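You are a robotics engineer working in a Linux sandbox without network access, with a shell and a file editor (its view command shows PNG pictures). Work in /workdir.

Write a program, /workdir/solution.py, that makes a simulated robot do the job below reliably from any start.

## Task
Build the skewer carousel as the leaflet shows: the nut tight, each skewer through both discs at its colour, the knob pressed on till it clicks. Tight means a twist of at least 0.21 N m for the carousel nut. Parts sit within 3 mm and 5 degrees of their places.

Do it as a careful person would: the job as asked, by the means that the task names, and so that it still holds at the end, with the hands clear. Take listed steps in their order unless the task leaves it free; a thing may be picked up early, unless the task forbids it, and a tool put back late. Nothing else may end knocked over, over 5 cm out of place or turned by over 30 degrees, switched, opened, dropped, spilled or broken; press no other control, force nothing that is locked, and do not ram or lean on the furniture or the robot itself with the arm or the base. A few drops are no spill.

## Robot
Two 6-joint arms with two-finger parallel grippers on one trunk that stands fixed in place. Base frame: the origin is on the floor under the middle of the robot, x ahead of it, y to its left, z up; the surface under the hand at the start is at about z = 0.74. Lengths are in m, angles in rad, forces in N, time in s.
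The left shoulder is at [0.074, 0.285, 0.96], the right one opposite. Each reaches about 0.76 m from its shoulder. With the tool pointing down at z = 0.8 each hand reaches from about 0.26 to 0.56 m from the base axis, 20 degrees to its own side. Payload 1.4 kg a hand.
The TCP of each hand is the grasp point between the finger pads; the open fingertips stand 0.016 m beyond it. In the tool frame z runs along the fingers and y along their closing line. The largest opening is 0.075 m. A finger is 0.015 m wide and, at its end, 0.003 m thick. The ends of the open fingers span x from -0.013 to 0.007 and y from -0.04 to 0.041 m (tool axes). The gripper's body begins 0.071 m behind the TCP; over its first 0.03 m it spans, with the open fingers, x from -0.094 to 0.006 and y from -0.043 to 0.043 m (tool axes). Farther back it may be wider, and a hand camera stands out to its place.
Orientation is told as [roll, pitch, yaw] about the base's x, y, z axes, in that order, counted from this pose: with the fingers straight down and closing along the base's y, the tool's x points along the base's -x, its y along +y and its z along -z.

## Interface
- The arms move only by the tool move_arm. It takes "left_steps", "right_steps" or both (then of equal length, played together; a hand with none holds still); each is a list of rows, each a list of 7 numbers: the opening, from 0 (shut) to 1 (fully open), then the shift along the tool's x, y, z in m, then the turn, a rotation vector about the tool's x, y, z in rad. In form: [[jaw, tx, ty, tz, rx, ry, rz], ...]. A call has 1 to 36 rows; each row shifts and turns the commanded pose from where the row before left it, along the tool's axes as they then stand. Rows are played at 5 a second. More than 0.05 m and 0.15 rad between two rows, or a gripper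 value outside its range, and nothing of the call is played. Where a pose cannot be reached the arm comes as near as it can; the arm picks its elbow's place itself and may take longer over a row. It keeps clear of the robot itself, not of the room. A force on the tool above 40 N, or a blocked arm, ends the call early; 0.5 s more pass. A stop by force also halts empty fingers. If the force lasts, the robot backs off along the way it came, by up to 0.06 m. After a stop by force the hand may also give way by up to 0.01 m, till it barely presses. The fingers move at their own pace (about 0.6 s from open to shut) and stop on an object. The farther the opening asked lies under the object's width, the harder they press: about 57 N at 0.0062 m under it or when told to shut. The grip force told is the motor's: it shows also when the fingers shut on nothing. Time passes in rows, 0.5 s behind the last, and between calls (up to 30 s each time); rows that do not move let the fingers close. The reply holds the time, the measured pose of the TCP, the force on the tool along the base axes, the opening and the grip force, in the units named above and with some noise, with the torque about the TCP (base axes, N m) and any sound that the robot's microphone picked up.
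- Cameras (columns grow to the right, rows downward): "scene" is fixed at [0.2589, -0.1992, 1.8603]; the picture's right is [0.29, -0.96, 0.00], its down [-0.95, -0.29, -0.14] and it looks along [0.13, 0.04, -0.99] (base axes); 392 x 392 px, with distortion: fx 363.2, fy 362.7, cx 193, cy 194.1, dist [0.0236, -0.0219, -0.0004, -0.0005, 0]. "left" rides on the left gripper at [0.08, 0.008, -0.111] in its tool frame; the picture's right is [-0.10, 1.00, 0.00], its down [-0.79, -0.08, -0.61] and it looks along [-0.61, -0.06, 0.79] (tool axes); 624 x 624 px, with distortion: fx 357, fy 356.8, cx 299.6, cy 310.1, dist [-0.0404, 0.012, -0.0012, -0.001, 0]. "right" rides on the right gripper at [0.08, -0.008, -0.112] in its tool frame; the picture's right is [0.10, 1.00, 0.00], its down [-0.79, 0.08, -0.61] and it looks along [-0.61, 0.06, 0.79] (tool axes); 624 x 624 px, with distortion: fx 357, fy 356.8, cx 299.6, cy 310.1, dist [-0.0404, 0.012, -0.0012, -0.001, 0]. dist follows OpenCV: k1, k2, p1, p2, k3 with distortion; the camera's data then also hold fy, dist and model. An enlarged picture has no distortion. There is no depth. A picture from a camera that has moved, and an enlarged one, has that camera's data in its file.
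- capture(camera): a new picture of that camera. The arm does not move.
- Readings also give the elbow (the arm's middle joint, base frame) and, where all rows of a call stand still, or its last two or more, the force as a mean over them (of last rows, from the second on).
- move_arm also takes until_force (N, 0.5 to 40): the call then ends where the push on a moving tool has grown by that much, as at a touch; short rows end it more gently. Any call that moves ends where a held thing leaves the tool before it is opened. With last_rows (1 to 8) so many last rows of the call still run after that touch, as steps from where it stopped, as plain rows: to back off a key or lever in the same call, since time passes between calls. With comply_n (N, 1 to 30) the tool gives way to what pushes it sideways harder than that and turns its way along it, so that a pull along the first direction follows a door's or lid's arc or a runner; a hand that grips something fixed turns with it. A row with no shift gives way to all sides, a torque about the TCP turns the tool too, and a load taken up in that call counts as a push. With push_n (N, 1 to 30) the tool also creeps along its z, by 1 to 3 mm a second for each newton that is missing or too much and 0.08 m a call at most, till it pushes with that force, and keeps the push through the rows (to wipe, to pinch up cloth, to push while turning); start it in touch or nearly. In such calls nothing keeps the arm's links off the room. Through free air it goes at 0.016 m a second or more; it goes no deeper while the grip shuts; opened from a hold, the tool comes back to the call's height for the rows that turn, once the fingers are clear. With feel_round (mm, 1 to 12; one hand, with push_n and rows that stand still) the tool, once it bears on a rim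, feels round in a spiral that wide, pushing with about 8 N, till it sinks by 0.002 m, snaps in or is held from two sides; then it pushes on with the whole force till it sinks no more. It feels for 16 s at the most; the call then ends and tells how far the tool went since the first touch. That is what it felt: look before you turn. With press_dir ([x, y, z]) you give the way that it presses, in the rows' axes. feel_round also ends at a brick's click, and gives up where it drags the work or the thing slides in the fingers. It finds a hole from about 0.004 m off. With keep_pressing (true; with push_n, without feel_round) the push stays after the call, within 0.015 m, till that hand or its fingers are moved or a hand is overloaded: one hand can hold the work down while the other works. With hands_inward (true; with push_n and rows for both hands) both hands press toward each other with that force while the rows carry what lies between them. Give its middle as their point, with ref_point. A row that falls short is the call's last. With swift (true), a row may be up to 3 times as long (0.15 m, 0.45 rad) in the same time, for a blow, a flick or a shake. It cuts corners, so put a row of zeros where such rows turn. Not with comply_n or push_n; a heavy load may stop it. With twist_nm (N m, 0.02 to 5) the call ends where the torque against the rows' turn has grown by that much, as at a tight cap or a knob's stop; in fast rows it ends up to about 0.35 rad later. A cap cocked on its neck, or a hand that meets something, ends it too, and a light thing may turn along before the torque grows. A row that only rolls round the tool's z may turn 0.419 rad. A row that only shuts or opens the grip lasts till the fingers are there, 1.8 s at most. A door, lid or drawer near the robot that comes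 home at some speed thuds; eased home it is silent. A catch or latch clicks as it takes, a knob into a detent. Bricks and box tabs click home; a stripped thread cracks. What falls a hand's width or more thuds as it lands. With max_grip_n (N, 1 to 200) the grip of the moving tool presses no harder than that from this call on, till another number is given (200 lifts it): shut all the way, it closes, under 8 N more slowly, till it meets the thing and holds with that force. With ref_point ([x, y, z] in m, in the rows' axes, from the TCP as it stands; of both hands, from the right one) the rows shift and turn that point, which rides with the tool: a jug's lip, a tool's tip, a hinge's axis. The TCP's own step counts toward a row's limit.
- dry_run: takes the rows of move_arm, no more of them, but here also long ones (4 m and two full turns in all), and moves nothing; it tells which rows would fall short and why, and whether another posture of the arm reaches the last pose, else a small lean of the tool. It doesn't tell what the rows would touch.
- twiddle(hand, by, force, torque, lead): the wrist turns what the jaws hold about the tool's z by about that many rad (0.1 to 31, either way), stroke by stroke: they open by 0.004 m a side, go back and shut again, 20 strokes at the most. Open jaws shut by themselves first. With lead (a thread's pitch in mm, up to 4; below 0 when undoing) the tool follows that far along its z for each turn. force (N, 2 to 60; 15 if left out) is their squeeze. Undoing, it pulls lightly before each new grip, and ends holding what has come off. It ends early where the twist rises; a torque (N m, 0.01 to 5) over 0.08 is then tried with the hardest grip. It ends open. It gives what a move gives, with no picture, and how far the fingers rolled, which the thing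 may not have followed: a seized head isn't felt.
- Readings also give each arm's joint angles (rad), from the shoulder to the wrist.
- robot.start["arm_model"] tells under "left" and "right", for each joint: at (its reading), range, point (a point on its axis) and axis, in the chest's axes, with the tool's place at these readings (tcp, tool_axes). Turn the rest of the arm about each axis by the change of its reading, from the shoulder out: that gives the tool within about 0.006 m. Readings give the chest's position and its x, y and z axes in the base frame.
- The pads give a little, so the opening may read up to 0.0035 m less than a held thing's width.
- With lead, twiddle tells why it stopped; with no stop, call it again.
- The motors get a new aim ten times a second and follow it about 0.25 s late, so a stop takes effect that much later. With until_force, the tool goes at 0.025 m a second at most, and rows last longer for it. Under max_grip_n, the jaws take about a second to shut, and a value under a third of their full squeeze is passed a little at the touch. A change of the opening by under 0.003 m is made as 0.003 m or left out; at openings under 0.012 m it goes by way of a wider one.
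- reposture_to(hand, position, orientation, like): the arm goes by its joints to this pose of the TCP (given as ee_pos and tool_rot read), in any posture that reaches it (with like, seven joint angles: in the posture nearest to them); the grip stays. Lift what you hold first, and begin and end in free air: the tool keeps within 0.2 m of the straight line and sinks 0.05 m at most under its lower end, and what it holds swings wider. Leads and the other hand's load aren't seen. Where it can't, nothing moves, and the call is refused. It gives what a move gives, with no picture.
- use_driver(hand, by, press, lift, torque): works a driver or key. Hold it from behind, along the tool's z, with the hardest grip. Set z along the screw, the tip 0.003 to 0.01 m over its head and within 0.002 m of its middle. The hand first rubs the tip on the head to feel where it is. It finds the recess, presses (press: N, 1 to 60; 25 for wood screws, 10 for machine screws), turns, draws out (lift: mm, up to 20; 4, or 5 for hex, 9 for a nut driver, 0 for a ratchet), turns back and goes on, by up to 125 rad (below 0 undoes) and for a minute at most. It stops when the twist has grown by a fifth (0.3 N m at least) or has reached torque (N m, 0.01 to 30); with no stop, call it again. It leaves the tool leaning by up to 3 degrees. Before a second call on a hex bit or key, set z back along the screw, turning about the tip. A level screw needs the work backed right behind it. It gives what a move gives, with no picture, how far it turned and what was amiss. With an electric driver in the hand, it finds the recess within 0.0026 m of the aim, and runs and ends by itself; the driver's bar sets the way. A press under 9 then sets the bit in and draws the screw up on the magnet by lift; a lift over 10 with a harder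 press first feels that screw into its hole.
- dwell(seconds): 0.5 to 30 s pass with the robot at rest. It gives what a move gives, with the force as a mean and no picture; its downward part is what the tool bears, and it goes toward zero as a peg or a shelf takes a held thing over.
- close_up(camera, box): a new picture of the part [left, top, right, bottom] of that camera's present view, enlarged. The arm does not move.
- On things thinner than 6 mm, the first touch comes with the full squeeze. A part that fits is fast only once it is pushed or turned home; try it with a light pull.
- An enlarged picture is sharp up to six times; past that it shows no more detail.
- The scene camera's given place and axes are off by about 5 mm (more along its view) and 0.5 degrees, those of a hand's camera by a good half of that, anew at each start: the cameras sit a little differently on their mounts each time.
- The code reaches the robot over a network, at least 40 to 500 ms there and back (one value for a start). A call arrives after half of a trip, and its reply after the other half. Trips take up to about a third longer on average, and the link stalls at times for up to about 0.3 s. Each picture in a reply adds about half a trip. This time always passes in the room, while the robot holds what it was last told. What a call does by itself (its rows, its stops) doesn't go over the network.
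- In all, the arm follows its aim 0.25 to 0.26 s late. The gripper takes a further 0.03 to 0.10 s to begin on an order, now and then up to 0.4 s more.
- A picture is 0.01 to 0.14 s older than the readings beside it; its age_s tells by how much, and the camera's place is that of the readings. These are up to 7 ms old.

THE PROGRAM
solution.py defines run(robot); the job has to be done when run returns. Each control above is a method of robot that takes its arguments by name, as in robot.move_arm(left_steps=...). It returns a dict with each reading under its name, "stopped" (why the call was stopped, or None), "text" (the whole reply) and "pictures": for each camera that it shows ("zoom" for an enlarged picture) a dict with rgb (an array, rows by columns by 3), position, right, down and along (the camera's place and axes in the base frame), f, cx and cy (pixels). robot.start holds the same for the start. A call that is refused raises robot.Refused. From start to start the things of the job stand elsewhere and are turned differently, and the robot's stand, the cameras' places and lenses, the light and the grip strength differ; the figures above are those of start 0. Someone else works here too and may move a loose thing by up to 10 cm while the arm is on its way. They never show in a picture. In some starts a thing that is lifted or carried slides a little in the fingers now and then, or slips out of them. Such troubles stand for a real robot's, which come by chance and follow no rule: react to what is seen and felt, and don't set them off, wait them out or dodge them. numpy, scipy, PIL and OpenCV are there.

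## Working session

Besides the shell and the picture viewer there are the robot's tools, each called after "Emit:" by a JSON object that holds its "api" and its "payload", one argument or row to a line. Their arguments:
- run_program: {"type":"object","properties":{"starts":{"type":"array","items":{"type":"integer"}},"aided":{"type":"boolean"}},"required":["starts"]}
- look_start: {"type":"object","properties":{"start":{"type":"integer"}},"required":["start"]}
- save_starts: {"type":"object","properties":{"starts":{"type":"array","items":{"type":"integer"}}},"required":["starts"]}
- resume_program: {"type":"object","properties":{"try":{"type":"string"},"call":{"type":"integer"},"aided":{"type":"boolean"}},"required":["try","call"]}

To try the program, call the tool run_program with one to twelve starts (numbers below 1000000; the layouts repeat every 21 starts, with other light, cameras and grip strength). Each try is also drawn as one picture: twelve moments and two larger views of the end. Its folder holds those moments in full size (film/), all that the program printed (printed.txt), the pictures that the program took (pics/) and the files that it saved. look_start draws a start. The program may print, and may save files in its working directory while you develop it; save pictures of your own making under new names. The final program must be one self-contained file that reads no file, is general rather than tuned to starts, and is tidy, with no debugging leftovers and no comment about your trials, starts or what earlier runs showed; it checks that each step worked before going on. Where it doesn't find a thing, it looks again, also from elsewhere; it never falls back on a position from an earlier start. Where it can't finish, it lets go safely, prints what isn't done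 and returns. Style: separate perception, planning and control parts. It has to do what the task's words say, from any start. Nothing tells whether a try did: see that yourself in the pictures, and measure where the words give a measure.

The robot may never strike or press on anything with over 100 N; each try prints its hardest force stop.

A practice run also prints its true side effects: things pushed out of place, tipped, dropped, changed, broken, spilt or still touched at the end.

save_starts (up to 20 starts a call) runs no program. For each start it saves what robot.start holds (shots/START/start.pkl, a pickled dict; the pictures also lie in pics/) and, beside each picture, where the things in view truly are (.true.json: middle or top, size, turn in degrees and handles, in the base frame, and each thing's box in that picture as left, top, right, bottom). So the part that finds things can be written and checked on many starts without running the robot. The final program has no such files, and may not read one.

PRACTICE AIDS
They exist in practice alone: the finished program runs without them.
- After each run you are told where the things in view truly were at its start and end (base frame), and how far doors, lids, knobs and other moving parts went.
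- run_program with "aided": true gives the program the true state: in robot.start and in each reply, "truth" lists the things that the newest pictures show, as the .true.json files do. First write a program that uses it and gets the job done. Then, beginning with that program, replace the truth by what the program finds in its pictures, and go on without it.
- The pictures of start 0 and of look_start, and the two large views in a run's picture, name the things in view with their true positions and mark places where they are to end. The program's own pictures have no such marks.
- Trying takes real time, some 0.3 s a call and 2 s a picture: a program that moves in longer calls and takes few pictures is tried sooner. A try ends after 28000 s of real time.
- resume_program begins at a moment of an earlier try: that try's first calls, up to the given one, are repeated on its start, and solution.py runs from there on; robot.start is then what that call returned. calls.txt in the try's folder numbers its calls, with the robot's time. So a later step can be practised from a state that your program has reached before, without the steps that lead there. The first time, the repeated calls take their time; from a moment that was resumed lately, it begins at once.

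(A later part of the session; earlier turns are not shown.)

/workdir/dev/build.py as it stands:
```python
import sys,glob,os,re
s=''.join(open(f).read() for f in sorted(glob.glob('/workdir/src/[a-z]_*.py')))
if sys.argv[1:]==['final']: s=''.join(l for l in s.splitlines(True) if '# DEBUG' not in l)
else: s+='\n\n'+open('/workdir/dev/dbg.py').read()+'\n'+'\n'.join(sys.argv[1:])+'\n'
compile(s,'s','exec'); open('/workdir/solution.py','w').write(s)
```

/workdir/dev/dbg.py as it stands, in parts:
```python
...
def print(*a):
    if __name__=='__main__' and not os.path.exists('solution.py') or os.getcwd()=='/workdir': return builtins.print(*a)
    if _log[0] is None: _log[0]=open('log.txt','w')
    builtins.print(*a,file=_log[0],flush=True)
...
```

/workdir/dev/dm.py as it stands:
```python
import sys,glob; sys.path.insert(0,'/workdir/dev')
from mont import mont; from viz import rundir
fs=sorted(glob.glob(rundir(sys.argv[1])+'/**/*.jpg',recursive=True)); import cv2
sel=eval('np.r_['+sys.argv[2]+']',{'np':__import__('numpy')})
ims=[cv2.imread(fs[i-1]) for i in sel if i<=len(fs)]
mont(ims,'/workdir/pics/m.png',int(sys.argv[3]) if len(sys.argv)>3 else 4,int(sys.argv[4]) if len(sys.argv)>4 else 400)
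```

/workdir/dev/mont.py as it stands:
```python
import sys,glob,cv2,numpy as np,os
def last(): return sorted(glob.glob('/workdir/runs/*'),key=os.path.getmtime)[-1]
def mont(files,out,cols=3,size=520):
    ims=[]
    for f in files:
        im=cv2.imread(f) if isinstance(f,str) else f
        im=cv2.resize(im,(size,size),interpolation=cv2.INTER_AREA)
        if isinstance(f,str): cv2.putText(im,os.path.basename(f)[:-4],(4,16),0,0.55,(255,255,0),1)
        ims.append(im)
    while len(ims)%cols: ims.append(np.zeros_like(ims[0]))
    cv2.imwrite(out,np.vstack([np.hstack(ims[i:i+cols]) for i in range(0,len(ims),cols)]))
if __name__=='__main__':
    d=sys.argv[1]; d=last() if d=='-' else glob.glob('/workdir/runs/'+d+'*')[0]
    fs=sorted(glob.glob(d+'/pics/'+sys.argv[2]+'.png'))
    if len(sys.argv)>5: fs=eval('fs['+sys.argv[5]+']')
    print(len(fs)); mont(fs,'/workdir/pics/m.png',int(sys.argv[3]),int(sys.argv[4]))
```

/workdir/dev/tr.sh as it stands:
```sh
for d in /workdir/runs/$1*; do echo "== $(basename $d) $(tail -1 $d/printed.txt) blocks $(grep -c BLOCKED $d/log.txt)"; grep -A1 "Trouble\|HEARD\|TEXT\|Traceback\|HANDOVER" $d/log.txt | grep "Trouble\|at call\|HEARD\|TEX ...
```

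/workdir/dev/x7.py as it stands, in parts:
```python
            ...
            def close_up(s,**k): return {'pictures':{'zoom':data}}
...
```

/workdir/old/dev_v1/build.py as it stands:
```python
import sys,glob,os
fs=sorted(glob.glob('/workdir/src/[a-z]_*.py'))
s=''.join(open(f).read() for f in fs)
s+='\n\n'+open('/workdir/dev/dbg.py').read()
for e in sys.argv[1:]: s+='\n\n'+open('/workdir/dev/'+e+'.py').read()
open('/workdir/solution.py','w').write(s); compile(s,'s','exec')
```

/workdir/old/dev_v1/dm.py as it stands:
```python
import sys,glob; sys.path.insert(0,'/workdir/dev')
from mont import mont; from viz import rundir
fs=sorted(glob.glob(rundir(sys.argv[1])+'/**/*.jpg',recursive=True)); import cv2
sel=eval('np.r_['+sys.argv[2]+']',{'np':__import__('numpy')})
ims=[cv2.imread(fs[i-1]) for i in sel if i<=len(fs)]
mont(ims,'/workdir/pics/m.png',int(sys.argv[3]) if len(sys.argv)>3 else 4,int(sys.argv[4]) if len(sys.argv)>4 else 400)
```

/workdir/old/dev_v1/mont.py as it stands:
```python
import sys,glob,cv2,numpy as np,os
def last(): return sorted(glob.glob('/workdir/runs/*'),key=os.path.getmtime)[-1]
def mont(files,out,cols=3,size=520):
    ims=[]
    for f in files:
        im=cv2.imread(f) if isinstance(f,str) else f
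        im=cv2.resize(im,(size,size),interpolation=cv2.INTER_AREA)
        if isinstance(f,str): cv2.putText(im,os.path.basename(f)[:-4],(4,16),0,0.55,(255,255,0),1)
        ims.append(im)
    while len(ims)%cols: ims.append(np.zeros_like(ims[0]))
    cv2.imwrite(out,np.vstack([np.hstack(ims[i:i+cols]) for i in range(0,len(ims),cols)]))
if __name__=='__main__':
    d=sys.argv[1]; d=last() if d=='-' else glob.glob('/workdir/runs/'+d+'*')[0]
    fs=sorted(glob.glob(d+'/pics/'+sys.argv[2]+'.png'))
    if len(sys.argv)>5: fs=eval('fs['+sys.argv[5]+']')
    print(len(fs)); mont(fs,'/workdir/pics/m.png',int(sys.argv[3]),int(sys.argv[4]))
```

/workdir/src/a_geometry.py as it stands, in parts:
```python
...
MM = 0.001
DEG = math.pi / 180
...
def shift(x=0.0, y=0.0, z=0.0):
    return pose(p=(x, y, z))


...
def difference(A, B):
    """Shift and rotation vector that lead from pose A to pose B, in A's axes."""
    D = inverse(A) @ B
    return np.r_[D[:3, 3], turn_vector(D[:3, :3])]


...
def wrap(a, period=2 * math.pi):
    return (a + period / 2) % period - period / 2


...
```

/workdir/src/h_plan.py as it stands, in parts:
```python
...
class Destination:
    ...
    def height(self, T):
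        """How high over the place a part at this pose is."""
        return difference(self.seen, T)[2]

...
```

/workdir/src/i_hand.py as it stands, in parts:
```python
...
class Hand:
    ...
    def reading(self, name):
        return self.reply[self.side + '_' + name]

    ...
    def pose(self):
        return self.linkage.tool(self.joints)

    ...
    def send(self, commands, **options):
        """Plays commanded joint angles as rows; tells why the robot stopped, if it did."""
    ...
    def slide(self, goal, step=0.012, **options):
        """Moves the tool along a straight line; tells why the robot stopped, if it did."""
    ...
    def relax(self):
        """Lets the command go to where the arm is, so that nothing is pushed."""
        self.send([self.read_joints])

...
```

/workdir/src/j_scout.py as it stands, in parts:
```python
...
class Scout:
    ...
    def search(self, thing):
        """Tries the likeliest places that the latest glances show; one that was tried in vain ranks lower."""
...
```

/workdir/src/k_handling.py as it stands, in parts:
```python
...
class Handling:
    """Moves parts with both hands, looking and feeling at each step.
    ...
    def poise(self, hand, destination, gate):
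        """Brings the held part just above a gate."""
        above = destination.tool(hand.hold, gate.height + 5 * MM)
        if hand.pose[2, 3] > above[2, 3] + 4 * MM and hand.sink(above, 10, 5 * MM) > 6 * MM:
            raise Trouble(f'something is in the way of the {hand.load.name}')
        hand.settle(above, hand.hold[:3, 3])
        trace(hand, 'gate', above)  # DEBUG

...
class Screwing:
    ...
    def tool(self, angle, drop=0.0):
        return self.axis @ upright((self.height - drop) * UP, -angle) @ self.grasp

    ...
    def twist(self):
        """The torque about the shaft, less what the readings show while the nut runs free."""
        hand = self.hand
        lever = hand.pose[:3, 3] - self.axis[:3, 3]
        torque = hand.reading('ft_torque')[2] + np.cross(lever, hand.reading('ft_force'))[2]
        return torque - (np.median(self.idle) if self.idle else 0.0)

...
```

```bash
cd /workdir && bash dev/tr.sh 043 140; sed -n '/^DONE 1 /,$p' runs/043_start23/log.txt | grep -v "travel off\|believe\|pairs" | cut -c1-150 | head -48
```

```text
== 043_start23 steps done 1 fails 8 calls 409 real 579 cpu 70 MB 518 blocks 32
Trouble at "put the drip pan on": the drip pan sticks on its way down
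   at call 179 lower < put_in < install < attempt
Trouble at "put the drip pan on": the drip pan does not go in
   at call 253 pass_gate < put_in < install < attempt
Trouble at "put the drip pan on": the drip pan does not go in
   at call 331 pass_gate < put_in < install < attempt
Trouble at "put the drip pan on": there is no place for the drip pan
   at call 335 put_down < attempt
Trouble at "put the drip pan on": the drip pan sticks on its way down
   at call 394 lower < put_in < install < attempt
Trouble at "put the drip pan on": there is no place for the drip pan
   at call 399 put_down < attempt
Trouble at "put the drip pan on": no free route
   at call 405 travel < put_in < install < attempt
Trouble at "withdraw": there is no place for the drip pan
   at call 409 put_down < withdraw < attempt
== 043_start28 steps done 20 fails 1 calls 919 real 1143 cpu 120 MB 520 blocks 1
Trouble at "put the drip pan on": the drip pan is not where it was
   at call 171 sight < grip < pick_up < install < attempt
   HEARD snap at call 913 t=1468
== 043_start29 steps done 20 fails 1 calls 935 real 1426 cpu 111 MB 539 blocks 2
Trouble at "put the nut on": the nut is not where it was
   at call 363 sight < grip < pick_up < install < attempt
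   HEARD snap at call 930 t=1914
== 043_start31 steps done 20 fails 1 calls 863 real 1129 cpu 114 MB 516 blocks 2
Trouble at "put the nut on": the nut is not where it was
   at call 324 sight < grip < pick_up < install < attempt
   HEARD snap at call 858 t=1373
== 043_start34 steps done 6 fails 8 calls 354 real 460 cpu 76 MB 514 blocks 0
   TEXT call 230 stopped in row 4 (left hand): the held thing left the tool; the commanded pose is now the measured one
Trouble at "put the long spacer on": stopped in row 4 (left hand): the held thing left the tool; the commanded pose is now the measured one
   at call 230 glide < lift < pick_up < install < attempt
   TEXT call 312 left hand out of reach, approached as far as the arm can: row 2 (row 2: the arm would meet the robot's body; short by 0.008
Trouble at "put the brass collar on": out of reach
   at call 312 glide < grip < pick_up < install < attempt
   TEXT call 319 left hand out of reach, approached as far as the arm can: row 2 (row 2: the arm would meet the robot's body; short by 0.012
Trouble at "put the brass collar on": out of reach
   at call 319 glide < grip < pick_up < install < attempt
   TEXT call 326 left hand out of reach, approached as far as the arm can: row 2 (row 2: the arm would meet the robot's body; short by 0.01 
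Trouble at "put the brass collar on": out of reach
   at call 326 glide < grip < pick_up < install < attempt
   TEXT call 333 left hand out of reach, approached as far as the arm can: row 2 (row 2: the arm would meet the robot's body; short by 0.01 
Trouble at "put the brass collar on": out of reach
   at call 333 glide < grip < pick_up < install < attempt
   TEXT call 340 left hand out of reach, approached as far as the arm can: row 2 (row 2: the arm would meet the robot's body; short by 0.01 
Trouble at "put the brass collar on": out of reach
   at call 340 glide < grip < pick_up < install < attempt
   TEXT call 347 left hand out of reach, approached as far as the arm can: row 2 (row 2: the arm would meet the robot's body; short by 0.01 
Trouble at "put the brass collar on": out of reach
   at call 347 glide < grip < pick_up < install < attempt
   TEXT call 354 left hand out of reach, approached as far as the arm can: row 2 (row 2: the arm would meet the robot's body; short by 0.012
Trouble at "put the brass collar on": out of reach
   at call 354 glide < grip < pick_up < install < attempt
DONE 1 find the parts call 124 t=381 real 259
haul right [500.9 136.6] [350.9 116.6]
  [61 c126 r] look foot 0.76 tilt 0.4 err [-5.8  3.6  0.7] yaw 0.6 true tilt 0 change [-1.   2.5  0.9] [-0.3 -0.3 -0.1]
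    c132 r haul off [30.8  1.7  7.8] rot 6.6 F [15.1  3.6 -1.3] Mz -0.13 gap 13.9
    c133 r haul off [ 0.7 -0.8  1. ] rot 0.5 F [15.6  4.3 -0.7] Mz 0.08 gap 13.9
    c134 r haul off [12.6  2.4  6.4] rot 4.0 F [10.  2.  1.] Mz -0.23 gap 13.9
  [62 c139 r] look foot 0.67 tilt 0.4 err [-5.1  1.5  0.2] yaw 2.0 true tilt 0 change [-15.   -5.5   0.3] [0.4 0.2 2.1]
pick drip pan left direct  cost 0.0 lean 50 at [393.9 -89.1 745.9] tilt 1
  [63 c144 l] look drip pan 0.64 tilt 1.2 err [-4.5 -2.6  3.3] yaw 0.2 true tilt 0 change [ 0.4 -2.8  5.3] [-0.5 -0.1 -0.4]
  [64 c146 l] look drip pan 0.57 tilt 1.0 err [-5.6 -2.4 -0.1] yaw -0.6 true tilt 0 change [-1.2 -1.9  1. ] [-0.2 -0.1 -1. ]
    c151 l sink off [-0.4  1.   0.8] rot 0.4 F [-2.   2.3  2. ] Mz 0.00 gap 46.0
    c153 l shut off [ 0.6  0.3 -0. ] rot 0.3 F [-0.8 -0.9  2.2] Mz 0.05 gap 31.2
  [65 c155 l] load drip pan 0.68 tilt 1.6 err [-4.7 -2.3  1.2] yaw 0.4 true tilt 2 change [ 0.3 -0.6  0.6] [ 0.3  0.2 -0. ]
  [66 c158 l] look foot 0.72 tilt 0.8 err [-1.4  0.2  4.9] yaw 1.1 true tilt 0 change [ 0.2 -3.8  5. ] [-0.9 -0.1 -0.7]
  [67 c159 l] load drip pan 0.66 tilt 2.5 err [-1.5  3.7  1.7] yaw -0.0 true tilt 3 change [ 0.3 -0.3 -0.3] [ 0. -0. -0.]
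    c160 l sink off [-0.2  0.4  0.1] rot 0.3 F [ 1.8  0.  -0.8] Mz -0.02 gap 31.2
    c160 l gate off [-0.2  0.4  0.1] rot 0.3 F [ 1.8  0.  -0.8] Mz -0.02 gap 31.2
    c161 l sink off [ 0.6 -0.2  1.4] rot 0.1 F [ 1.1  0.5 -0.6] Mz -0.02 gap 31.2
    c162 l sink off [ 0.9 -1.5 -0.3] rot 0.1 F [-0.9 -0.2  0.7] Mz 0.05 gap 31.2
    c166 l gate off [-0.6  0.4 -0.7] rot 0.1 F [ 2.4 -1.4 -1.7] Mz 0.00 gap 31.2
    c167 l sink off [ 0.9 -0.9 12.4] rot 0.8 F [ 1.6  0.1 -2.1] Mz -0.02 gap 31.2 STOP
    c168 l sink off [ 1.2 -1.  11.4] rot 1.0 F [-1.1  0.1 -0.9] Mz 0.01 gap 31.2 STOP
BLOCKED at 151.4
    c170 l sink off [ 1.3 -1.4  6.2] rot 0.5 F [ 0.2 -0.4 -3.7] Mz 0.05 gap 31.0 STOP
    c171 l sink off [ 1.1 -1.3  5.8] rot 0.5 F [-1.4 -0.7 -0.8] Mz 0.13 gap 31.0 STOP
    c172 l sink off [ 1.6 -1.1 83.1] rot 0.4 F [-0.6 -0.9 -5. ] Mz 0.16 gap 31.0 STOP
    c173 l sink off [ 1.7 -0.9 82.7] rot 0.4 F [ 1.1 -1.9 -4.3] Mz 0.20 gap 31.0 STOP
release at 145.7 planned 63.0 seat 12.0
    c174 l sink off [ 1.9 -1.2 82.3] rot 0.6 F [-2.7  1.8 -2.1] Mz 0.16 gap 31.0 STOP
    c175 l sink off [ 1.7 -0.9 81.5] rot 0.6 F [ 0.1 -0.7 -3.5] Mz 0.18 gap 31.0 STOP
release at 144.5 planned 63.0 seat 12.0
    c176 l sink off [ 1.2 -1.3 81.6] rot 0.5 F [-3.7  1.9 -1.8] Mz 0.13 gap 31.0 STOP
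    c177 l sink off [ 1.  -1.1 81.9] rot 0.4 F [-0.4 -1.2 -6.6] Mz 0.15 gap 31.0 STOP
release at 144.9 planned 63.0 seat 12.0
    c178 l sink off [ 1.3 -1.1 81.3] rot 0.4 F [-1.3  0.3 -5.2] Mz 0.22 gap 31.0 STOP
    c179 l sink off [ 1.3 -1.5 81. ] rot 0.4 F [ 0.5 -0.6 -4.2] Mz 0.13 gap 31.0 STOP
release at 144.0 planned 63.0 seat 12.0
Trouble at "put the drip pan on": the drip pan sticks on its way down
   at call 179 lower < put_in < install < attempt
  [68 c186 l] look foot 0.69 tilt 0.5 err [-3.6  4.1  2.8] yaw -2.5 true tilt 0 change [-3.4 -0.5  2.7] [-0.4 -0.2 -6.1]
  [69 c187 l] load drip pan 0.65 tilt 2.2 err [-1.7  3.8  1.4] yaw 4.6 true tilt 2 change [-0.6  0.5  0. ] [ 0.5  0.6 -0. ]
    c188 l sink off [-1.   1.1 -0.2] rot 0.6 F [ 1.  -0.7 -1. ] Mz 0.06 gap 31.0
    c192 l gate off [-0.2  0.1 -0.2] rot 0.1 F [-0.8  1.  -1. ] Mz 0.01 gap 31.0
    c193 l sink off [-0.6 -1.6  1.9] rot 0.3 F [ 0.2  0.4 -0.5] Mz 0.03 gap 31.0
    c194 l sink off [ 1.1 -0.2 -0.2] rot 0.2 F [-0.5 -0.6 -0.1] Mz 0.03 gap 31.0
    c195 l sink off [ 0.3  0.4 -0. ] rot 0.1 F [-1.6  1.2  0. ] Mz -0.03 gap 31.0
    c195 l gate off [ 0.3  0.4 -0. ] rot 0.1 F [-1.6  1.2  0. ] Mz -0.03 gap 31.0
    c196 l sink off [ 1.3 -1.8 14.1] rot 0.8 F [-1.8 -0.4 -0.4] Mz 0.02 gap 31.0 STOP
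```

```bash
cd /workdir && python3 dev/dm.py 043_start23 64,65,66,67,68,69 3 420; grep -h -A3 "pick brass" runs/043_start34/log.txt | head -5 | cut -c1-330; for s in 28 29 31; do grep -B2 -A40 "^Trouble" runs/043_start$s/log.txt | grep -v "travel off\|believe\|pairs" | cut -c1-120 | head -9; done
```

```text
pick brass collar left direct  cost 0.9 lean 35 at [311.5 295.3 746.5] tilt 0
    c310 l travel off [-0.3  1.   0.5] rot 0.2 F [-0.7 -0.9 -0.3] Mz 0.01 gap 50.0
  [102 c311 l] look brass collar 0.82 tilt 0.3 err [ 6.  -3.4 -1.3] yaw -0.3 true tilt 0 change [0.2 0.5 0.2] [ 0.2 -0.1  0.3]
   TEXT call 312 left hand out of reach, approached as far as the arm can: row 2 (row 2: the arm would meet the robot's body; short by 0.008 m and 0.0 rad)
--
  [67 c171 l] look drip pan 0.43 tilt 2.4 err [-7.9  0.8  6.3] yaw 1.5 true tilt 0 change [ 4.8 -0.1  9.1] [-1.9 -0.4  0
Trouble at "put the drip pan on": the drip pan is not where it was
   at call 171 sight < grip < pick_up < install < attempt
  [68 c184 r] first drip pan 0.89 tilt 0.8 err [-12.7   1.5  -2.1] yaw 4.2 true tilt 0
  [69 c186 r] found drip pan 0.90 tilt 0.8 err [-12.7   1.5  -2. ] yaw 1.1 true tilt 0
  [70 c186 r] found drip pan 0.90 tilt 1.0 err [-12.9  -0.5  -3.1] yaw 1.0 true tilt 0
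  [71 c188 r] look drip pan 0.91 tilt 0.9 err [-13.    1.7  -1.9] yaw 0.7 true tilt 0 change [0.2 1.5 1.1] [ 0.1  0.  -0
pick drip pan left direct  cost 0.1 lean 50 at [ 367.2 -228.7  746.3] tilt 1
  [72 c192 l] look drip pan 0.65 tilt 0.9 err [-6.6 -1.   5.8] yaw 1.8 true tilt 0 change [ 5.2 -2.3  7.6] [-0.5 -0.8  0
  [110 c363 r] look nut 0.17 tilt 3.0 err [96.2 10.9 13.1] yaw -31.7 true tilt 0 change [ 8.8  3.5 10.7] [ 3.1 -4.1  0.7
Trouble at "put the nut on": the nut is not where it was
   at call 363 sight < grip < pick_up < install < attempt
  [111 c374 r] first nut 0.66 tilt 2.2 err [-4.6  5.3  2.8] yaw -31.3 true tilt 0
  [112 c376 r] found nut 0.66 tilt 2.2 err [-4.6  5.3  2.9] yaw -31.3 true tilt 0
  [113 c376 r] found nut 0.67 tilt 2.8 err [-3.1  3.   2.9] yaw -31.7 true tilt 0
pick nut left direct  cost 1.4 lean 40 at [ 429.5 -213.8  749.3] tilt 2
  [114 c380 l] look nut 0.69 tilt 1.8 err [-7.2  4.7 -0.4] yaw -32.1 true tilt 0 change [-3.8  0.7 -2.3] [ 2.1 -0.3 -0.6
  [115 c382 l] look nut 0.72 tilt 0.9 err [-7.2  3.7 -0.3] yaw -32.3 true tilt 0 change [-2.5 -0.4 -1.1] [ 0.7 -1.  -0.8
  [105 c322 r] look nut 0.64 tilt 1.3 err [-16.3 -23.3  11.7] yaw -4.5 true tilt 0 change [1.5 0.3 1.7] [ 0.4 -0.   0. ]
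  [106 c324 r] look nut 0.09 tilt 0.9 err [33.5 14.9 16.1] yaw -13.2 true tilt 0 change [-1.7 -2.6  7.2] [ 0.9 -2.1 -0.7
Trouble at "put the nut on": the nut is not where it was
   at call 324 sight < grip < pick_up < install < attempt
  [107 c335 r] first nut 0.64 tilt 0.8 err [-23.3 -18.7   9.8] yaw -11.5 true tilt 0
  [108 c337 r] found nut 0.63 tilt 0.9 err [-23.4 -18.6  10. ] yaw -11.5 true tilt 0
  [109 c337 r] found nut 0.65 tilt 1.7 err [-22.7 -21.7  10.1] yaw -11.9 true tilt 0
pick nut right direct  cost 0.0 lean 25 at [ 542.4 -299.3  756.7] tilt 1
  [110 c339 r] look nut 0.65 tilt 1.4 err [-25.4 -20.2   8.9] yaw -11.6 true tilt 0 change [-3.   0.1 -0.3] [0.6 0.7 0.1
```

View /workdir/pics/m.png

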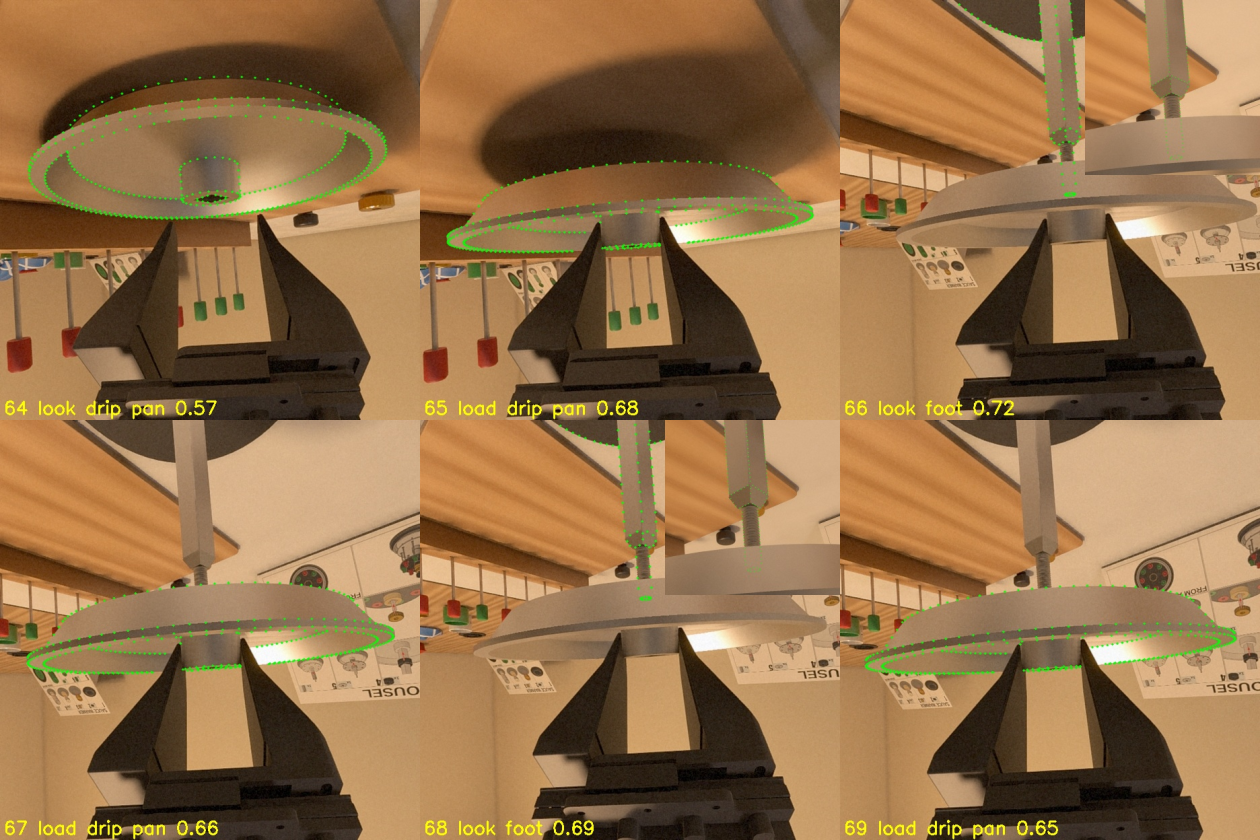

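```bash
cd /workdir && cat > dev/x_bind.py <<'EOF'
def T_(hand):
    r=hand.robot.close_up(camera=hand.side,box=[0,0,624,624]); L={t['name']:t for t in r.get('truth',[])}
    f=[t for n,t in L.items() if 'foot' in n][0]; p=[t for n,t in L.items() if 'pan' in n][0]
    return 'pan-foot %s yaw %.1f tilt %s/%s'%((np.array(p['centre'])-f['centre'])*1000+[0,0,85],wrap(p['yaw']-f['yaw'],90),p['tilt'],f['tilt'])
def state(hand,d,label):
    D=difference(d.seen,hand.pose@hand.hold); r=hand.reply
    builtins.print('  %-10s off %s rot %s F %s M %s %s'%(label,D[:3]/MM,D[3:]/DEG,np.array(hand.reading('ft_force')),np.array(hand.reading('ft_torque'))*100,(r['stopped'] or '')[:40]))
def comply_down(hand,d,by,n,force=None):
    goal=shift(z=-by)@hand.pose; o={'until_force':force} if force else {}
    hand.slide(goal,3*MM,comply_n=n,**o); hand.command=hand.read_joints; hand.sure=False
def comply_still(hand,n=1):
    hand.send([hand.command]*6,comply_n=n); hand.command=hand.read_joints
_pg=Handling.pass_gate
def pass_gate(self,hand,d,gate):
    if not gate.yaw: return _pg(self,hand,d,gate)
    hold=hand.hold
    for name,e in CASES:
        hand.hold=hold@twist(np.r_[e[0]*MM,e[1]*MM,0,np.array(e[2:])*DEG]); self.poise(hand,d,gate); builtins.print(name,e,T_(hand))
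        if name=='comply': comply_down(hand,d,0.04,2,20); state(hand,d,name); comply_down(hand,d,0.02,2,20); state(hand,d,name)
        if name=='hard':
            for k in range(2): hand.slide(d.tool(hand.hold,0.11),3*MM,until_force=20); state(hand,d,name)
        if name=='still':
            for k in range(3): hand.slide(shift(z=0.11-d.height(hand.pose@hand.hold))@hand.pose,3*MM,until_force=12); state(hand,d,name); comply_still(hand); state(hand,d,'eased')
        builtins.print('  ',T_(hand))
        hand.relax(); hand.slide(shift(z=0.161-d.height(hand.pose@hand.hold))@hand.pose,5*MM); state(hand,d,'up')
    raise Stop
Handling.pass_gate=pass_gate
CASES=[(n,e) for e in [(0,0,0,0,0),(0,0,2.5,0,0),(0,0,0,-2.5,0),(3,0,0,0,0),(0,0,0,0,-3)] for n in('hard','comply','still')]
EOF
python3 dev/build.py "RESUME=('043_start23',1)" "exec(open('/workdir/dev/x_bind.py').read())"
```

```text
(no output)
```

Emit:
{"api": "resume_program", "payload": {
  "try": "043_start23",
  "call": 124,
  "aided": true
}}

```text
start 23: the program ran to its end; ended at 705 s after 213 calls; force stops 2, the hardest at 42 N; side effects: carousel pan is still touched; picture: runs/044_start23/film.png
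truly, at the start (base frame, m): carousel foot middle [0.505, 0.136, 0.835], turned 6.0 degrees; drip pan middle [0.399, -0.089, 0.758], turned -90.0 degrees; short spacer middle [0.379, 0.47, 0.756], turned 173.0 degrees; silver skewer disc middle [0.525, 0.34, 0.758], turned -91.0 degrees; long spacer middle [0.6, 0.441, 0.778], turned -131.0 degrees; black skewer disc middle [0.359, 0.342, 0.758], turned -91.0 degrees; brass collar middle [0.348, 0.536, 0.752], turned 47.0 degrees; red skewer middle [0.337, -0.237, 0.809], turned -90.0 degrees; green skewer middle [0.409, -0.236, 0.809], turned -90.0 degrees; red skewer middle [0.373, -0.236, 0.809], turned -90.0 degrees; green skewer middle [0.517, -0.236, 0.809], turned -90.0 degrees; red skewer middle [0.445, -0.236, 0.809], turned -90.0 degrees; green skewer middle [0.553, -0.236, 0.809], turned -90.0 degrees; red skewer middle [0.481, -0.236, 0.809], turned -90.0 degrees; green skewer middle [0.589, -0.235, 0.809], turned -90.0 degrees; carousel nut middle [0.591, -0.054, 0.755], turned 143.0 degrees
truly, at the end (base frame, m): carousel foot middle [0.374, 0.127, 0.835], turned -7.0 degrees; drip pan middle [0.376, 0.125, 0.904], turned -96.0 degrees; short spacer middle [0.379, 0.47, 0.756], turned 173.0 degrees; silver skewer disc middle [0.525, 0.34, 0.758], turned -91.0 degrees; long spacer middle [0.6, 0.441, 0.778], turned -131.0 degrees; black skewer disc middle [0.359, 0.342, 0.758], turned -91.0 degrees; brass collar middle [0.348, 0.536, 0.752], turned 47.0 degrees; red skewer middle [0.337, -0.24, 0.809], turned -90.0 degrees; green skewer middle [0.409, -0.239, 0.809], turned -90.0 degrees; red skewer middle [0.373, -0.239, 0.809], turned -90.0 degrees; green skewer middle [0.517, -0.238, 0.809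], turned -90.0 degrees; red skewer middle [0.445, -0.237, 0.809], turned -90.0 degrees; green skewer middle [0.553, -0.239, 0.809], turned -90.0 degrees; red skewer middle [0.481, -0.238, 0.809], turned -90.0 degrees; green skewer middle [0.589, -0.238, 0.809], turned -90.0 degrees; carousel nut middle [0.591, -0.055, 0.755], turned 143.0 degrees
0.2] F [-1.   1.  -0.4] M [ 0.  6. -5.] 
  still      off [-11.9   3.3 146.3] rot [ 0.8  2.7 -0.2] F [-5.   1.2  2.2] M [ -3. -33.   9.] stopped in row 5 (left hand): the force 
  eased      off [-11.6   3.4 146.3] rot [ 1.   2.7 -0.4] F [-2.5  1.9  2.8] M [  4. -35.   8.] 
  still      off [-11.7   3.7 145.9] rot [ 1.1  2.6 -0.5] F [-4.9  2.1  2.7] M [  0. -35.   4.] stopped in row 3 (left hand): the force 
  eased      off [-11.7   3.8 145.5] rot [ 1.2  2.6 -0.6] F [-5.3  4.4  5.7] M [  4. -43.   2.] 
   pan-foot [  1.  -3. 154.] yaw 2.0 tilt 12/0
  up         off [-16.3   8.1 148.3] rot [ 2.9  3.8 -1.1] F [  2.9  -2.6 -17.6] M [-48. -88. -10.] 
hard (0, 0, 0, 0, -3) pan-foot [  6.  -4. 156.] yaw 1.0 tilt 10/3
  hard       off [ 43.2 -28.5 169.6] rot [ -8.7 -13.2  -1.5] F [-11.6   5.2  13.7] M [13. 35. 16.] 
  hard       off [ 34.8 -19.2 155.1] rot [ -4.9 -11.   -0.8] F [-14.9   6.8  29.3] M [ 9. 35. 16.] 
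   pan-foot [ 17. -14. 150.] yaw -1.0 tilt 29/17
  up         off [ 40.  -28.5 166.3] rot [ -7.7 -13.3  -1.5] F [-12.5   6.8  16.1] M [50. 50. 14.] 
comply (0, 0, 0, 0, -3) pan-foot [  5.  -2. 154.] yaw 0.0 tilt 15/2
  comply     off [-11.7   5.2 144.7] rot [1.7 0.2 1.5] F [-4.5  0.   2. ] M [ -8. -50.   7.] 
  comply     off [-12.9   4.5 143.5] rot [1.6 0.  1.3] F [-4.4  1.5  1.7] M [ -7. -36.  14.] stopped in row 4 (left hand): the force 
   pan-foot [  1.  -2. 153.] yaw 0.0 tilt 14/0
  up         off [-19.2   8.5 146.4] rot [3.3 2.  0.7] F [  3.4  -3.2 -20.8] M [ -69. -124.   -9.] 
still (0, 0, 0, 0, -3) pan-foot [  7.  -5. 156.] yaw -1.0 tilt 12/5
  still      off [-11.7  -0.  150.3] rot [-0.5  2.8 -0. ] F [-14.3   8.3  12.4] M [ 24. -24.  18.] stopped in row 6 (left hand): the force 
  eased      off [-13.9   0.6 148.8] rot [-0.4  3.3 -0.1] F [-14.9   8.9  11.8] M [ 26. -26.  18.] 
  still      off [-17.7   1.3 146.7] rot [-0.   4.2 -0.9] F [-7.4  3.4  2.8] M [ -5. -94.  23.] stopped in row 3 (left hand): the force 
  eased      off [-17.8   1.6 146.5] rot [ 0.1  4.1 -1. ] F [-9.3  3.7  2.5] M [ -7. -97.  23.] 
  still      off [-19.3   2.4 145.7] rot [ 0.6  4.  -1.6] F [-6.7  3.2  2.8] M [  -3. -100.   27.] stopped in row 3 (left hand): the force 
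  eased      off [-19.3   2.7 145.6] rot [ 0.7  4.  -1.5] F [-7.1  3.3  1.8] M [ -10. -107.   25.] 
   pan-foot [  2.  -2. 155.] yaw -1.0 tilt 14/1
  up         off [-24.2   8.2 147.4] rot [ 2.9  5.1 -2.5] F [  2.4  -2.4 -19.3] M [ -56. -124.  -22.] 
steps done 1 fails 0 calls 337 real 298 cpu 4 MB 145
```

```bash
cd /workdir && head -36 runs/044_start23/printed.txt | cut -c1-140; grep "look\|load" runs/044_start23/log.txt | cut -c1-150 | tail -6
```

```text
hard (0, 0, 0, 0, 0) pan-foot [ -1.   3. 160.] yaw 7.0 tilt 0/0
  hard       off [  1.6  -3.7 151.5] rot [-0.9 -0.5 -0.3] F [-1.9  0.9  1.8] M [-2.  8. -7.] stopped in row 7 (left hand): the force 
  hard       off [  3.4  -7.5 146.9] rot [-1.9 -1.5 -1.1] F [-2.8  1.8  0.9] M [-4. -4. -9.] stopped in row 7 (left hand): the force 
   pan-foot [  1.  -1. 151.] yaw 0.0 tilt 10/0
  up         off [  2.5  -3.7 152. ] rot [-0.7 -0.8 -0.6] F [  7.6  -4.7 -13.8] M [-20. -20.  -5.] 
comply (0, 0, 0, 0, 0) pan-foot [  1.  -2. 158.] yaw 1.0 tilt 11/0
  comply     off [-10.8   0.8 153.1] rot [-0.2  2.5  0.1] F [-0.1  0.4 -0.6] M [-2.  5. -3.] stopped in row 4 (left hand): the force 
  comply     off [-10.1   1.7 148.4] rot [-0.5  2.1  0.1] F [-1.6  2.9  2.4] M [ -4. -11.  -4.] stopped in row 5 (left hand): the force 
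   pan-foot [  1.  -1. 152.] yaw 1.0 tilt 11/0
  up         off [-10.8   4.8 151.5] rot [0.6 2.8 0.3] F [  7.2  -4.1 -14.8] M [-13. -22.  -4.] 
still (0, 0, 0, 0, 0) pan-foot [  1.  -2. 155.] yaw 0.0 tilt 11/0
  still      off [-11.8   4.  151.3] rot [0.8 2.8 0. ] F [-0.8  1.5  0.2] M [-4.  5. -3.] stopped in row 3 (left hand): the force 
  eased      off [-11.8   4.  151.2] rot [0.8 2.8 0. ] F [0.6 0.1 0.3] M [ 0.  5. -1.] 
  still      off [-11.8   4.3 147.4] rot [0.8 2.9 0.1] F [-2.1  2.3  6. ] M [ 9. 12. -5.] stopped in row 4 (left hand): the force 
  eased      off [-11.8   4.3 147.2] rot [0.8 3.  0.1] F [-6.2  4.7  4.6] M [ 7. -6. -3.] 
  still      off [-12.    4.3 147.2] rot [0.7 2.9 0.1] F [-1.4  2.4  3.9] M [ 9.  4. -4.] stopped in row 3 (left hand): the force 
  eased      off [-11.7   4.4 147.3] rot [0.7 2.9 0.2] F [-2.6  3.   4.2] M [7. 2. 0.] 
   pan-foot [  1.  -1. 151.] yaw 0.0 tilt 11/0
  up         off [-13.5   6.7 150.1] rot [1.6 3.6 0.2] F [  6.7  -4.1 -15.2] M [-17. -27.  -9.] 
hard (0, 0, 2.5, 0, 0) pan-foot [  3.  -1. 153.] yaw 0.0 tilt 9/1
  hard       off [ 43.7 -27.6 169.1] rot [ -7.7 -14.   -2.4] F [-10.9   7.1  15.6] M [ 5. 32. -6.] 
  hard       off [ 31.8 -29.5 167.5] rot [ -8.5 -11.8  -3.4] F [-13.8   8.2  12.7] M [29. 15. 23.] stopped in row 25 (left hand): the force
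   pan-foot [ 15. -14. 152.] yaw -5.0 tilt 14/17
  up         off [ 33.2 -32.2 167.4] rot [ -9.2 -12.7  -4.1] F [-12.9   7.5  17. ] M [34. 24. 24.] 
comply (0, 0, 2.5, 0, 0) pan-foot [  1.  -1. 153.] yaw 0.0 tilt 12/0
  comply     off [ -9.3   2.7 148.5] rot [ 0.8  2.  -0.6] F [-2.3  1.1  0.5] M [ -5. -18.  -9.] stopped in row 5 (left hand): the force 
  comply     off [ -9.7   1.3 146.6] rot [ 0.1  1.7 -0.9] F [-2.9  1.9  2.8] M [ -4. -21.   4.] stopped in row 5 (left hand): the force 
   pan-foot [  1.  -1. 152.] yaw 0.0 tilt 11/0
  up         off [-11.5   5.9 149.7] rot [ 1.6  2.6 -0.5] F [  6.4  -3.9 -16.1] M [-21. -47.  -3.] 
still (0, 0, 2.5, 0, 0) pan-foot [  2.  -1. 153.] yaw 0.0 tilt 11/0
  still      off [-13.3   4.9 148.7] rot [ 1.4  3.3 -0.2] F [-0.9 -0.4 -2.6] M [-10. -31.   5.] stopped in row 3 (left hand): the force 
  eased      off [-13.3   4.7 148.7] rot [ 1.3  3.3 -0.2] F [-0.8  1.3 -0.8] M [ -9. -27.   9.] 
  still      off [-13.4   4.4 148.2] rot [ 1.3  3.4 -0.4] F [-4.6  1.9  0.7] M [-13. -45.  14.] stopped in row 3 (left hand): the force 
  eased      off [-13.3   4.4 148.3] rot [ 1.2  3.3 -0.2] F [-3.6  1.  -0.2] M [ -7. -43.   9.] 
  still      off [-13.6   3.8 147.3] rot [ 1.2  3.3 -0.5] F [-4.8  3.5  1.2] M [ -6. -34.  11.] stopped in row 3 (left hand): the force 
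  eased      off [-13.4   3.8 147.1] rot [ 1.1  3.4 -0.3] F [-6.6  3.5  2.6] M [ -4. -44.  11.] 
  [2 c141 r] look foot 0.75 tilt 0.1 err [-8.7  4.7  0.2] yaw 10.0 true tilt 0 change [  8.8 -24.3   0.3] [ 0.1 -0.1 -5.9]
  [3 c146 l] look drip pan 0.62 tilt 1.2 err [-6.   4.2  4.9] yaw 0.5 true tilt 0 change [ 1.  -2.2  7.1] [-0.6 -0.  -0.5]
  [4 c148 l] look drip pan 0.60 tilt 0.9 err [-7.2  3.4  1. ] yaw -0.2 true tilt 0 change [-1.4 -2.4  1.6] [-0.2 -0.  -1. ]
  [5 c157 l] load drip pan 0.69 tilt 1.8 err [-6.8  2.3  3. ] yaw 0.7 true tilt 2 change [ 0.7 -1.1  0.3] [ 0.1 -0.  -0. ]
  [6 c160 l] look foot 0.69 tilt 0.6 err [-5.3  5.2  3.3] yaw -1.1 true tilt 0 change [ 4.2 -6.   3.3] [ -0.6  -0.2 -12.1]
  [7 c161 l] load drip pan 0.65 tilt 2.4 err [-3.2  4.4  1.6] yaw 0.4 true tilt 3 change [ 0.4 -0.4 -0.1] [ 0.1 -0.  -0. ]
```

```bash
cd /workdir && cat > dev/blocks.py <<'EOF'
import sys,glob,re
for pat in sys.argv[1:]:
  for f in sorted(glob.glob('/workdir/runs/%s*/log.txt'%pat)):
    out=[];cur=[];fy=ly=''
    for l in open(f):
        m=re.search(r'\] (look foot|load [a-z ]+|slid [a-z ]+) [01]\.\d\d.*yaw (\S+)',l)
        if m:
            if 'foot' in m[1]: fy=m[2]
            else: ly=m[2]
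        if l.startswith('BLOCKED'): cur.append(('s' if 'still' in l else '')+'%.0f'%float(l.split()[-1])+('(%s/%s)'%(fy,ly) if not cur and 140<float(l.split()[-1])<162 else ''))
        if l.startswith('DONE') and cur: out.append(' '.join(l.split()[2:-6]).replace('put ','').replace('the ','')[:14]+':'+','.join(cur[:6])); cur=[]
    print(f[14:-8],' | '.join(out))
EOF
python3 dev/blocks.py 038 042 043; grep -h -A5 "^haul" runs/038*/log.txt runs/042*/log.txt runs/043*/log.txt | grep "^haul\|haul off\|look foot" | cut -c1-135 | awk '/^haul/{h=$0} /haul off/{o=$0} /look foot/{n++; if(o!=""){print h, "|", substr(o,15,32), "|", substr($0,22); o=""}}' | cut -c1-210
```

```text
038_start30 nut:189
038_start32 
038_start36 black disc:153(-0.4/1.4),154
038_start43 silver disc:148(2.1/0.2) | brass collar:153(0.9/0.5),153,154,154,155,155 | nut:190 | green skewer 2:131
038_start67 long spacer:154(-0.7/1.3),154 | red skewer 1:131,131,131 | green skewer 2:132,132,133
042_start23 
042_start24 black disc:153(-3.0/-0.7) | green skewer 4:131
042_start26 long spacer:153(-2.2/0.1) | black disc:153(-1.9/0.2)
042_start27 nut:190,189 | green skewer 1:131 | green skewer 2:131
042_start53 black disc:154(-3.7/-0.2) | red skewer 1:130 | knob:189
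043_start23 
043_start28 red skewer 2:130
043_start29 black disc:152(-1.4/0.5) | red skewer 1:130
043_start31 red skewer 1:132 | red skewer 3:131
043_start34 
haul right [422.5 -24. ] [392.5  -4. ] | l off [2.  3.4 1. ] rot 1.5 F [1 | ot 0.81 tilt 0.8 err [-8.1 -1.7  1.9] yaw 0.3 true tilt 0
haul right [425.3  42.9] [365.3  22.9] | l off [ 2.5 -3.9  0.7] rot 1.8 F | ot 0.78 tilt 1.0 err [ 2.4 12.7  2.1] yaw 1.7 true tilt 0
haul right [456.6 -22.2] [386.6  -2.2] | l off [20.4  7.3 10.3] rot 7.4 F | ot 0.82 tilt 0.8 err [-1.1  2.   1.9] yaw 2.4 true tilt 0
haul right [470.2 -11.6] [390.2  -1.6] | l off [ 0.4 -1.4  0.4] rot 1.3 F | ot 0.81 tilt 0.9 err [-6.5  2.3  1.5] yaw 1.9 true tilt 0
haul right [497.1 124. ] [357.1 104. ] | l off [ 0.8 -1.9  0.9] rot 1.1 F | oot 0.17 tilt 2.4 err [45.   8.   1.3] yaw 6.4 true tilt 0
haul right [437.1  -2.6] [387.1  -2.6] | l off [-2.1  2.8 -0.1] rot 0.7 F | ot 0.83 tilt 1.0 err [ 1.9 -4.6  1.7] yaw 0.8 true tilt 0
haul left [486.2  24.1] [386.2   4.1] | l off [ 0.  -1.2  0.9] rot 0.6 F | ot 0.86 tilt 0.8 err [17.2  1.4 -0.9] yaw -0.9 true tilt 0
haul left [508.1 153.2] [358.1  93.2] | l off [-0.5  4.8  0.2] rot 1.9 F | ot 0.80 tilt 0.5 err [-5.3  6.5 -1.5] yaw 1.2 true tilt 0
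haul right [422.4 -24. ] [392.4  -4. ] | l off [52.8 12.3 14.8] rot 16.3  | ot 0.83 tilt 0.9 err [-8.4 -2.9  1.8] yaw 0.4 true tilt 0
haul right [500.9 136.6] [350.9 116.6] | l off [ 3.  -2.4  1.3] rot 1.4 F | ot 0.76 tilt 0.4 err [-5.8  3.6  0.7] yaw 0.6 true tilt 0 change [-1.   2.5  0.9] [-0.3 -0.3 -0.1]
haul left [519.9  37.1] [389.9  -2.9] | l off [12.6  2.4  6.4] rot 4.0 F | ot 0.79 tilt 0.6 err [-9.4  6.9  0.3] yaw 1.2 true tilt 0 change [-1.4  2.8  0.4] [0.2 0.5 1.1]
haul right [425.8 -50.6] [385.8 -10.6] | l off [2.5 3.7 1.2] rot 2.4 F [1 | ot 0.82 tilt 1.0 err [-2.1  8.6  1.3] yaw 3.8 true tilt 0 change [0.9 4.  1.4] [0.2 0.8 1.7]
haul left [411.2 -79. ] [351.2 -69. ] | l off [ 2.3 -3.8  1. ] rot 0.9 F | ot 0.76 tilt 0.4 err [-13.8 -13.7  -0.6] yaw -2.6 true tilt 0 change [-0.5 -1.  -0.5] [ 0.6 -0.3 -0.5]
haul left [496.6 -15.6] [386.6  -5.6] | l off [21.2 -3.1  7.7] rot 5.9 F | ot 0.82 tilt 0.7 err [ 4.2 -8.   0.1] yaw -1.3 true tilt 0 change [ 0.6 -1.9  0.2] [-0.2  0.5 -1. ]
```

```bash
cd /workdir && cat > dev/yaws.py <<'EOF'
import sys,glob,re
for pat in sys.argv[1:]:
  for f in sorted(glob.glob('/workdir/runs/%s*/log.txt'%pat)):
    s=''
    for l in open(f):
        m=re.search(r' ([lr])\] (look|load|found) (foot|drip|short|silver|long|black|brass)[a-z ]* ([01]\.\d\d).*yaw (\S+)',l)
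        if m and (m[3]=='foot' or m[2]=='load'): s+=' '+(m[1] if m[3]=='foot' else '<')+'%+.0f'%float(m[5])+('>' if m[3]!='foot' else '')
        if l.startswith('haul'): s+=' H'
        if l.startswith('BLOCKED'): s+='!'
        if l.startswith('DONE'):
            s+=' |'
            if l.split()[1]=='7': break
    print(f[14:-8],s)
EOF
python3 dev/yaws.py 042_start2[467] 042_start53 043_start2[89] 043_start3; sed -n '/^class Outline/,/def responses/p' src/c_fit.py
```

```text
042_start24  l+0 l+0 l+1 r+2 r-1 r-0 | H r+1 r-3 <+0> l+0 <-0> l-0 | <-1> l-1 <-1> l-0 | <-1> l-2 <-1> l-2 | <-1> l-2 <-1> l-2 | <-1> l-3 <-1>! l-1 | <-1> l-1 <-1> l-2 |
042_start26  r-0 r+3 r+0 l-0 l-1 l-1 | H l-1 l-0 <+1> l+1 <+1> l+2 | <+0> l-0 <+1> l-1 | <-0> l-1 <+1> l-1 | <+0> l-2 <+0>! l-2 <-0> l-2 | <+0> l-2 <+0>! l-1 | <+0> l+0 <-0> l-1 |
042_start27  l+1 l+2 l+2 r+4 r+1 r+3 | H l+1 l+3 <+1> l-2 <+0> l-0 | <+1> l+2 <+1> l+1 | <+1> l+2 l-1 | <+1> l+1 <+1> l-1 | <+1> l-1 <+1> l+1 | <+1> l+1 <+2> l-0 |
042_start53  r-2 r-1 r-2 l+0 l-0 l+1 | H r+0 r-1 <+1> l+1 <+1> l-1 | <-1> l-1 <-0> l-1 | <-1> l-2 <+0> l-1 | <-1> l-1 <-0> l-1 | <-0> l-4 <-0>! l-0 | <-0> l-0 <-0> l-1 |
043_start28  l+1 l-1 r+0 r-1 r+0 l+1 | H l+1 l+1 <+1> l-2 <+1> l-1 | <-1> l-1 <-0> l-0 | <+0> l-0 <+0> l+1 | <+0> l-1 <+0> l+0 | <+0> l-1 <+0> l+1 | <+1> l+0 <+0> l-0 |
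043_start29  r+3 r-1 l+2 l+2 l+2 r+3 | H r+4 r+1 <+1> l+3 <+1> l+2 | <+2> l+1 <+1> l+1 | <+1> l-0 <+1> l-1 | <+1> l+1 <+1> l-0 | <+0> l-1 <+0>! l-0 | <+1> l+2 <+1> l+1 |
043_start31  r+6 r+1 l+2 l-1 l-0 r-3 | H l-3 l-2 <-3> r-2 <-2> r-2 | <-2> l-1 <-2> l-1 | <-3> l-0 <-3> l-4 | <-3> l-1 <-2> l-3 | <-3> l-2 <-3> l-2 | <-1> l-3 <-3> l-2 |
043_start34  r-0 r-2 l-1 l-3 l-2 r-0 | H l-1 l-0 <-0> l+1 <-0> l-3 | <-2> l+1 <-0> l-3 | <-0> l+1 <-0> l-2 | <-0> l-0 <-0> l-2 | <-1> l+1 <-0> l-1 |
class Outline:
    """The visible edge points of a shape at pose T (camera frame) in a picture."""

    def __init__(self, picture, shape, T, screens=(), pitch=7.0):
        eye = inverse(T)[:3, 3]
        distance = norm(eye - [0, 0, shape.height / 2])
        self.coarse = max(1.0, round(2 * shape.rough * picture.f / distance) / 2)
        P, D = shape.outline(eye, pitch * distance / picture.f)
        X = apply(T, P)
        keep = (X[:, 2] > 0.02) & picture.inside(picture.project(X), 4)
        keep[keep] = ~(shape.hides(P[keep], eye) | hidden(X[keep], screens))
        self.points, X, D = P[keep], X[keep], D[keep] @ T[:3, :3].T
        self.pixels = picture.project(X)
        slant = X[:, :2] / X[:, 2:]
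        along = D[:, :2] - slant * D[:, 2:]
        self.weight = np.clip(norm(along, axis=1), 0.15, 1.0)
        self.tangent = unit(along)
        self.normal = self.tangent[:, ::-1] * [-1, 1]
        rate = np.c_[self.normal, -(self.normal * slant).sum(1)] * (picture.f / X[:, 2:]) @ T[:3, :3]
        self.jacobian = np.c_[rate, np.cross(self.points, rate)]

    def responses(self, picture, reach):
```

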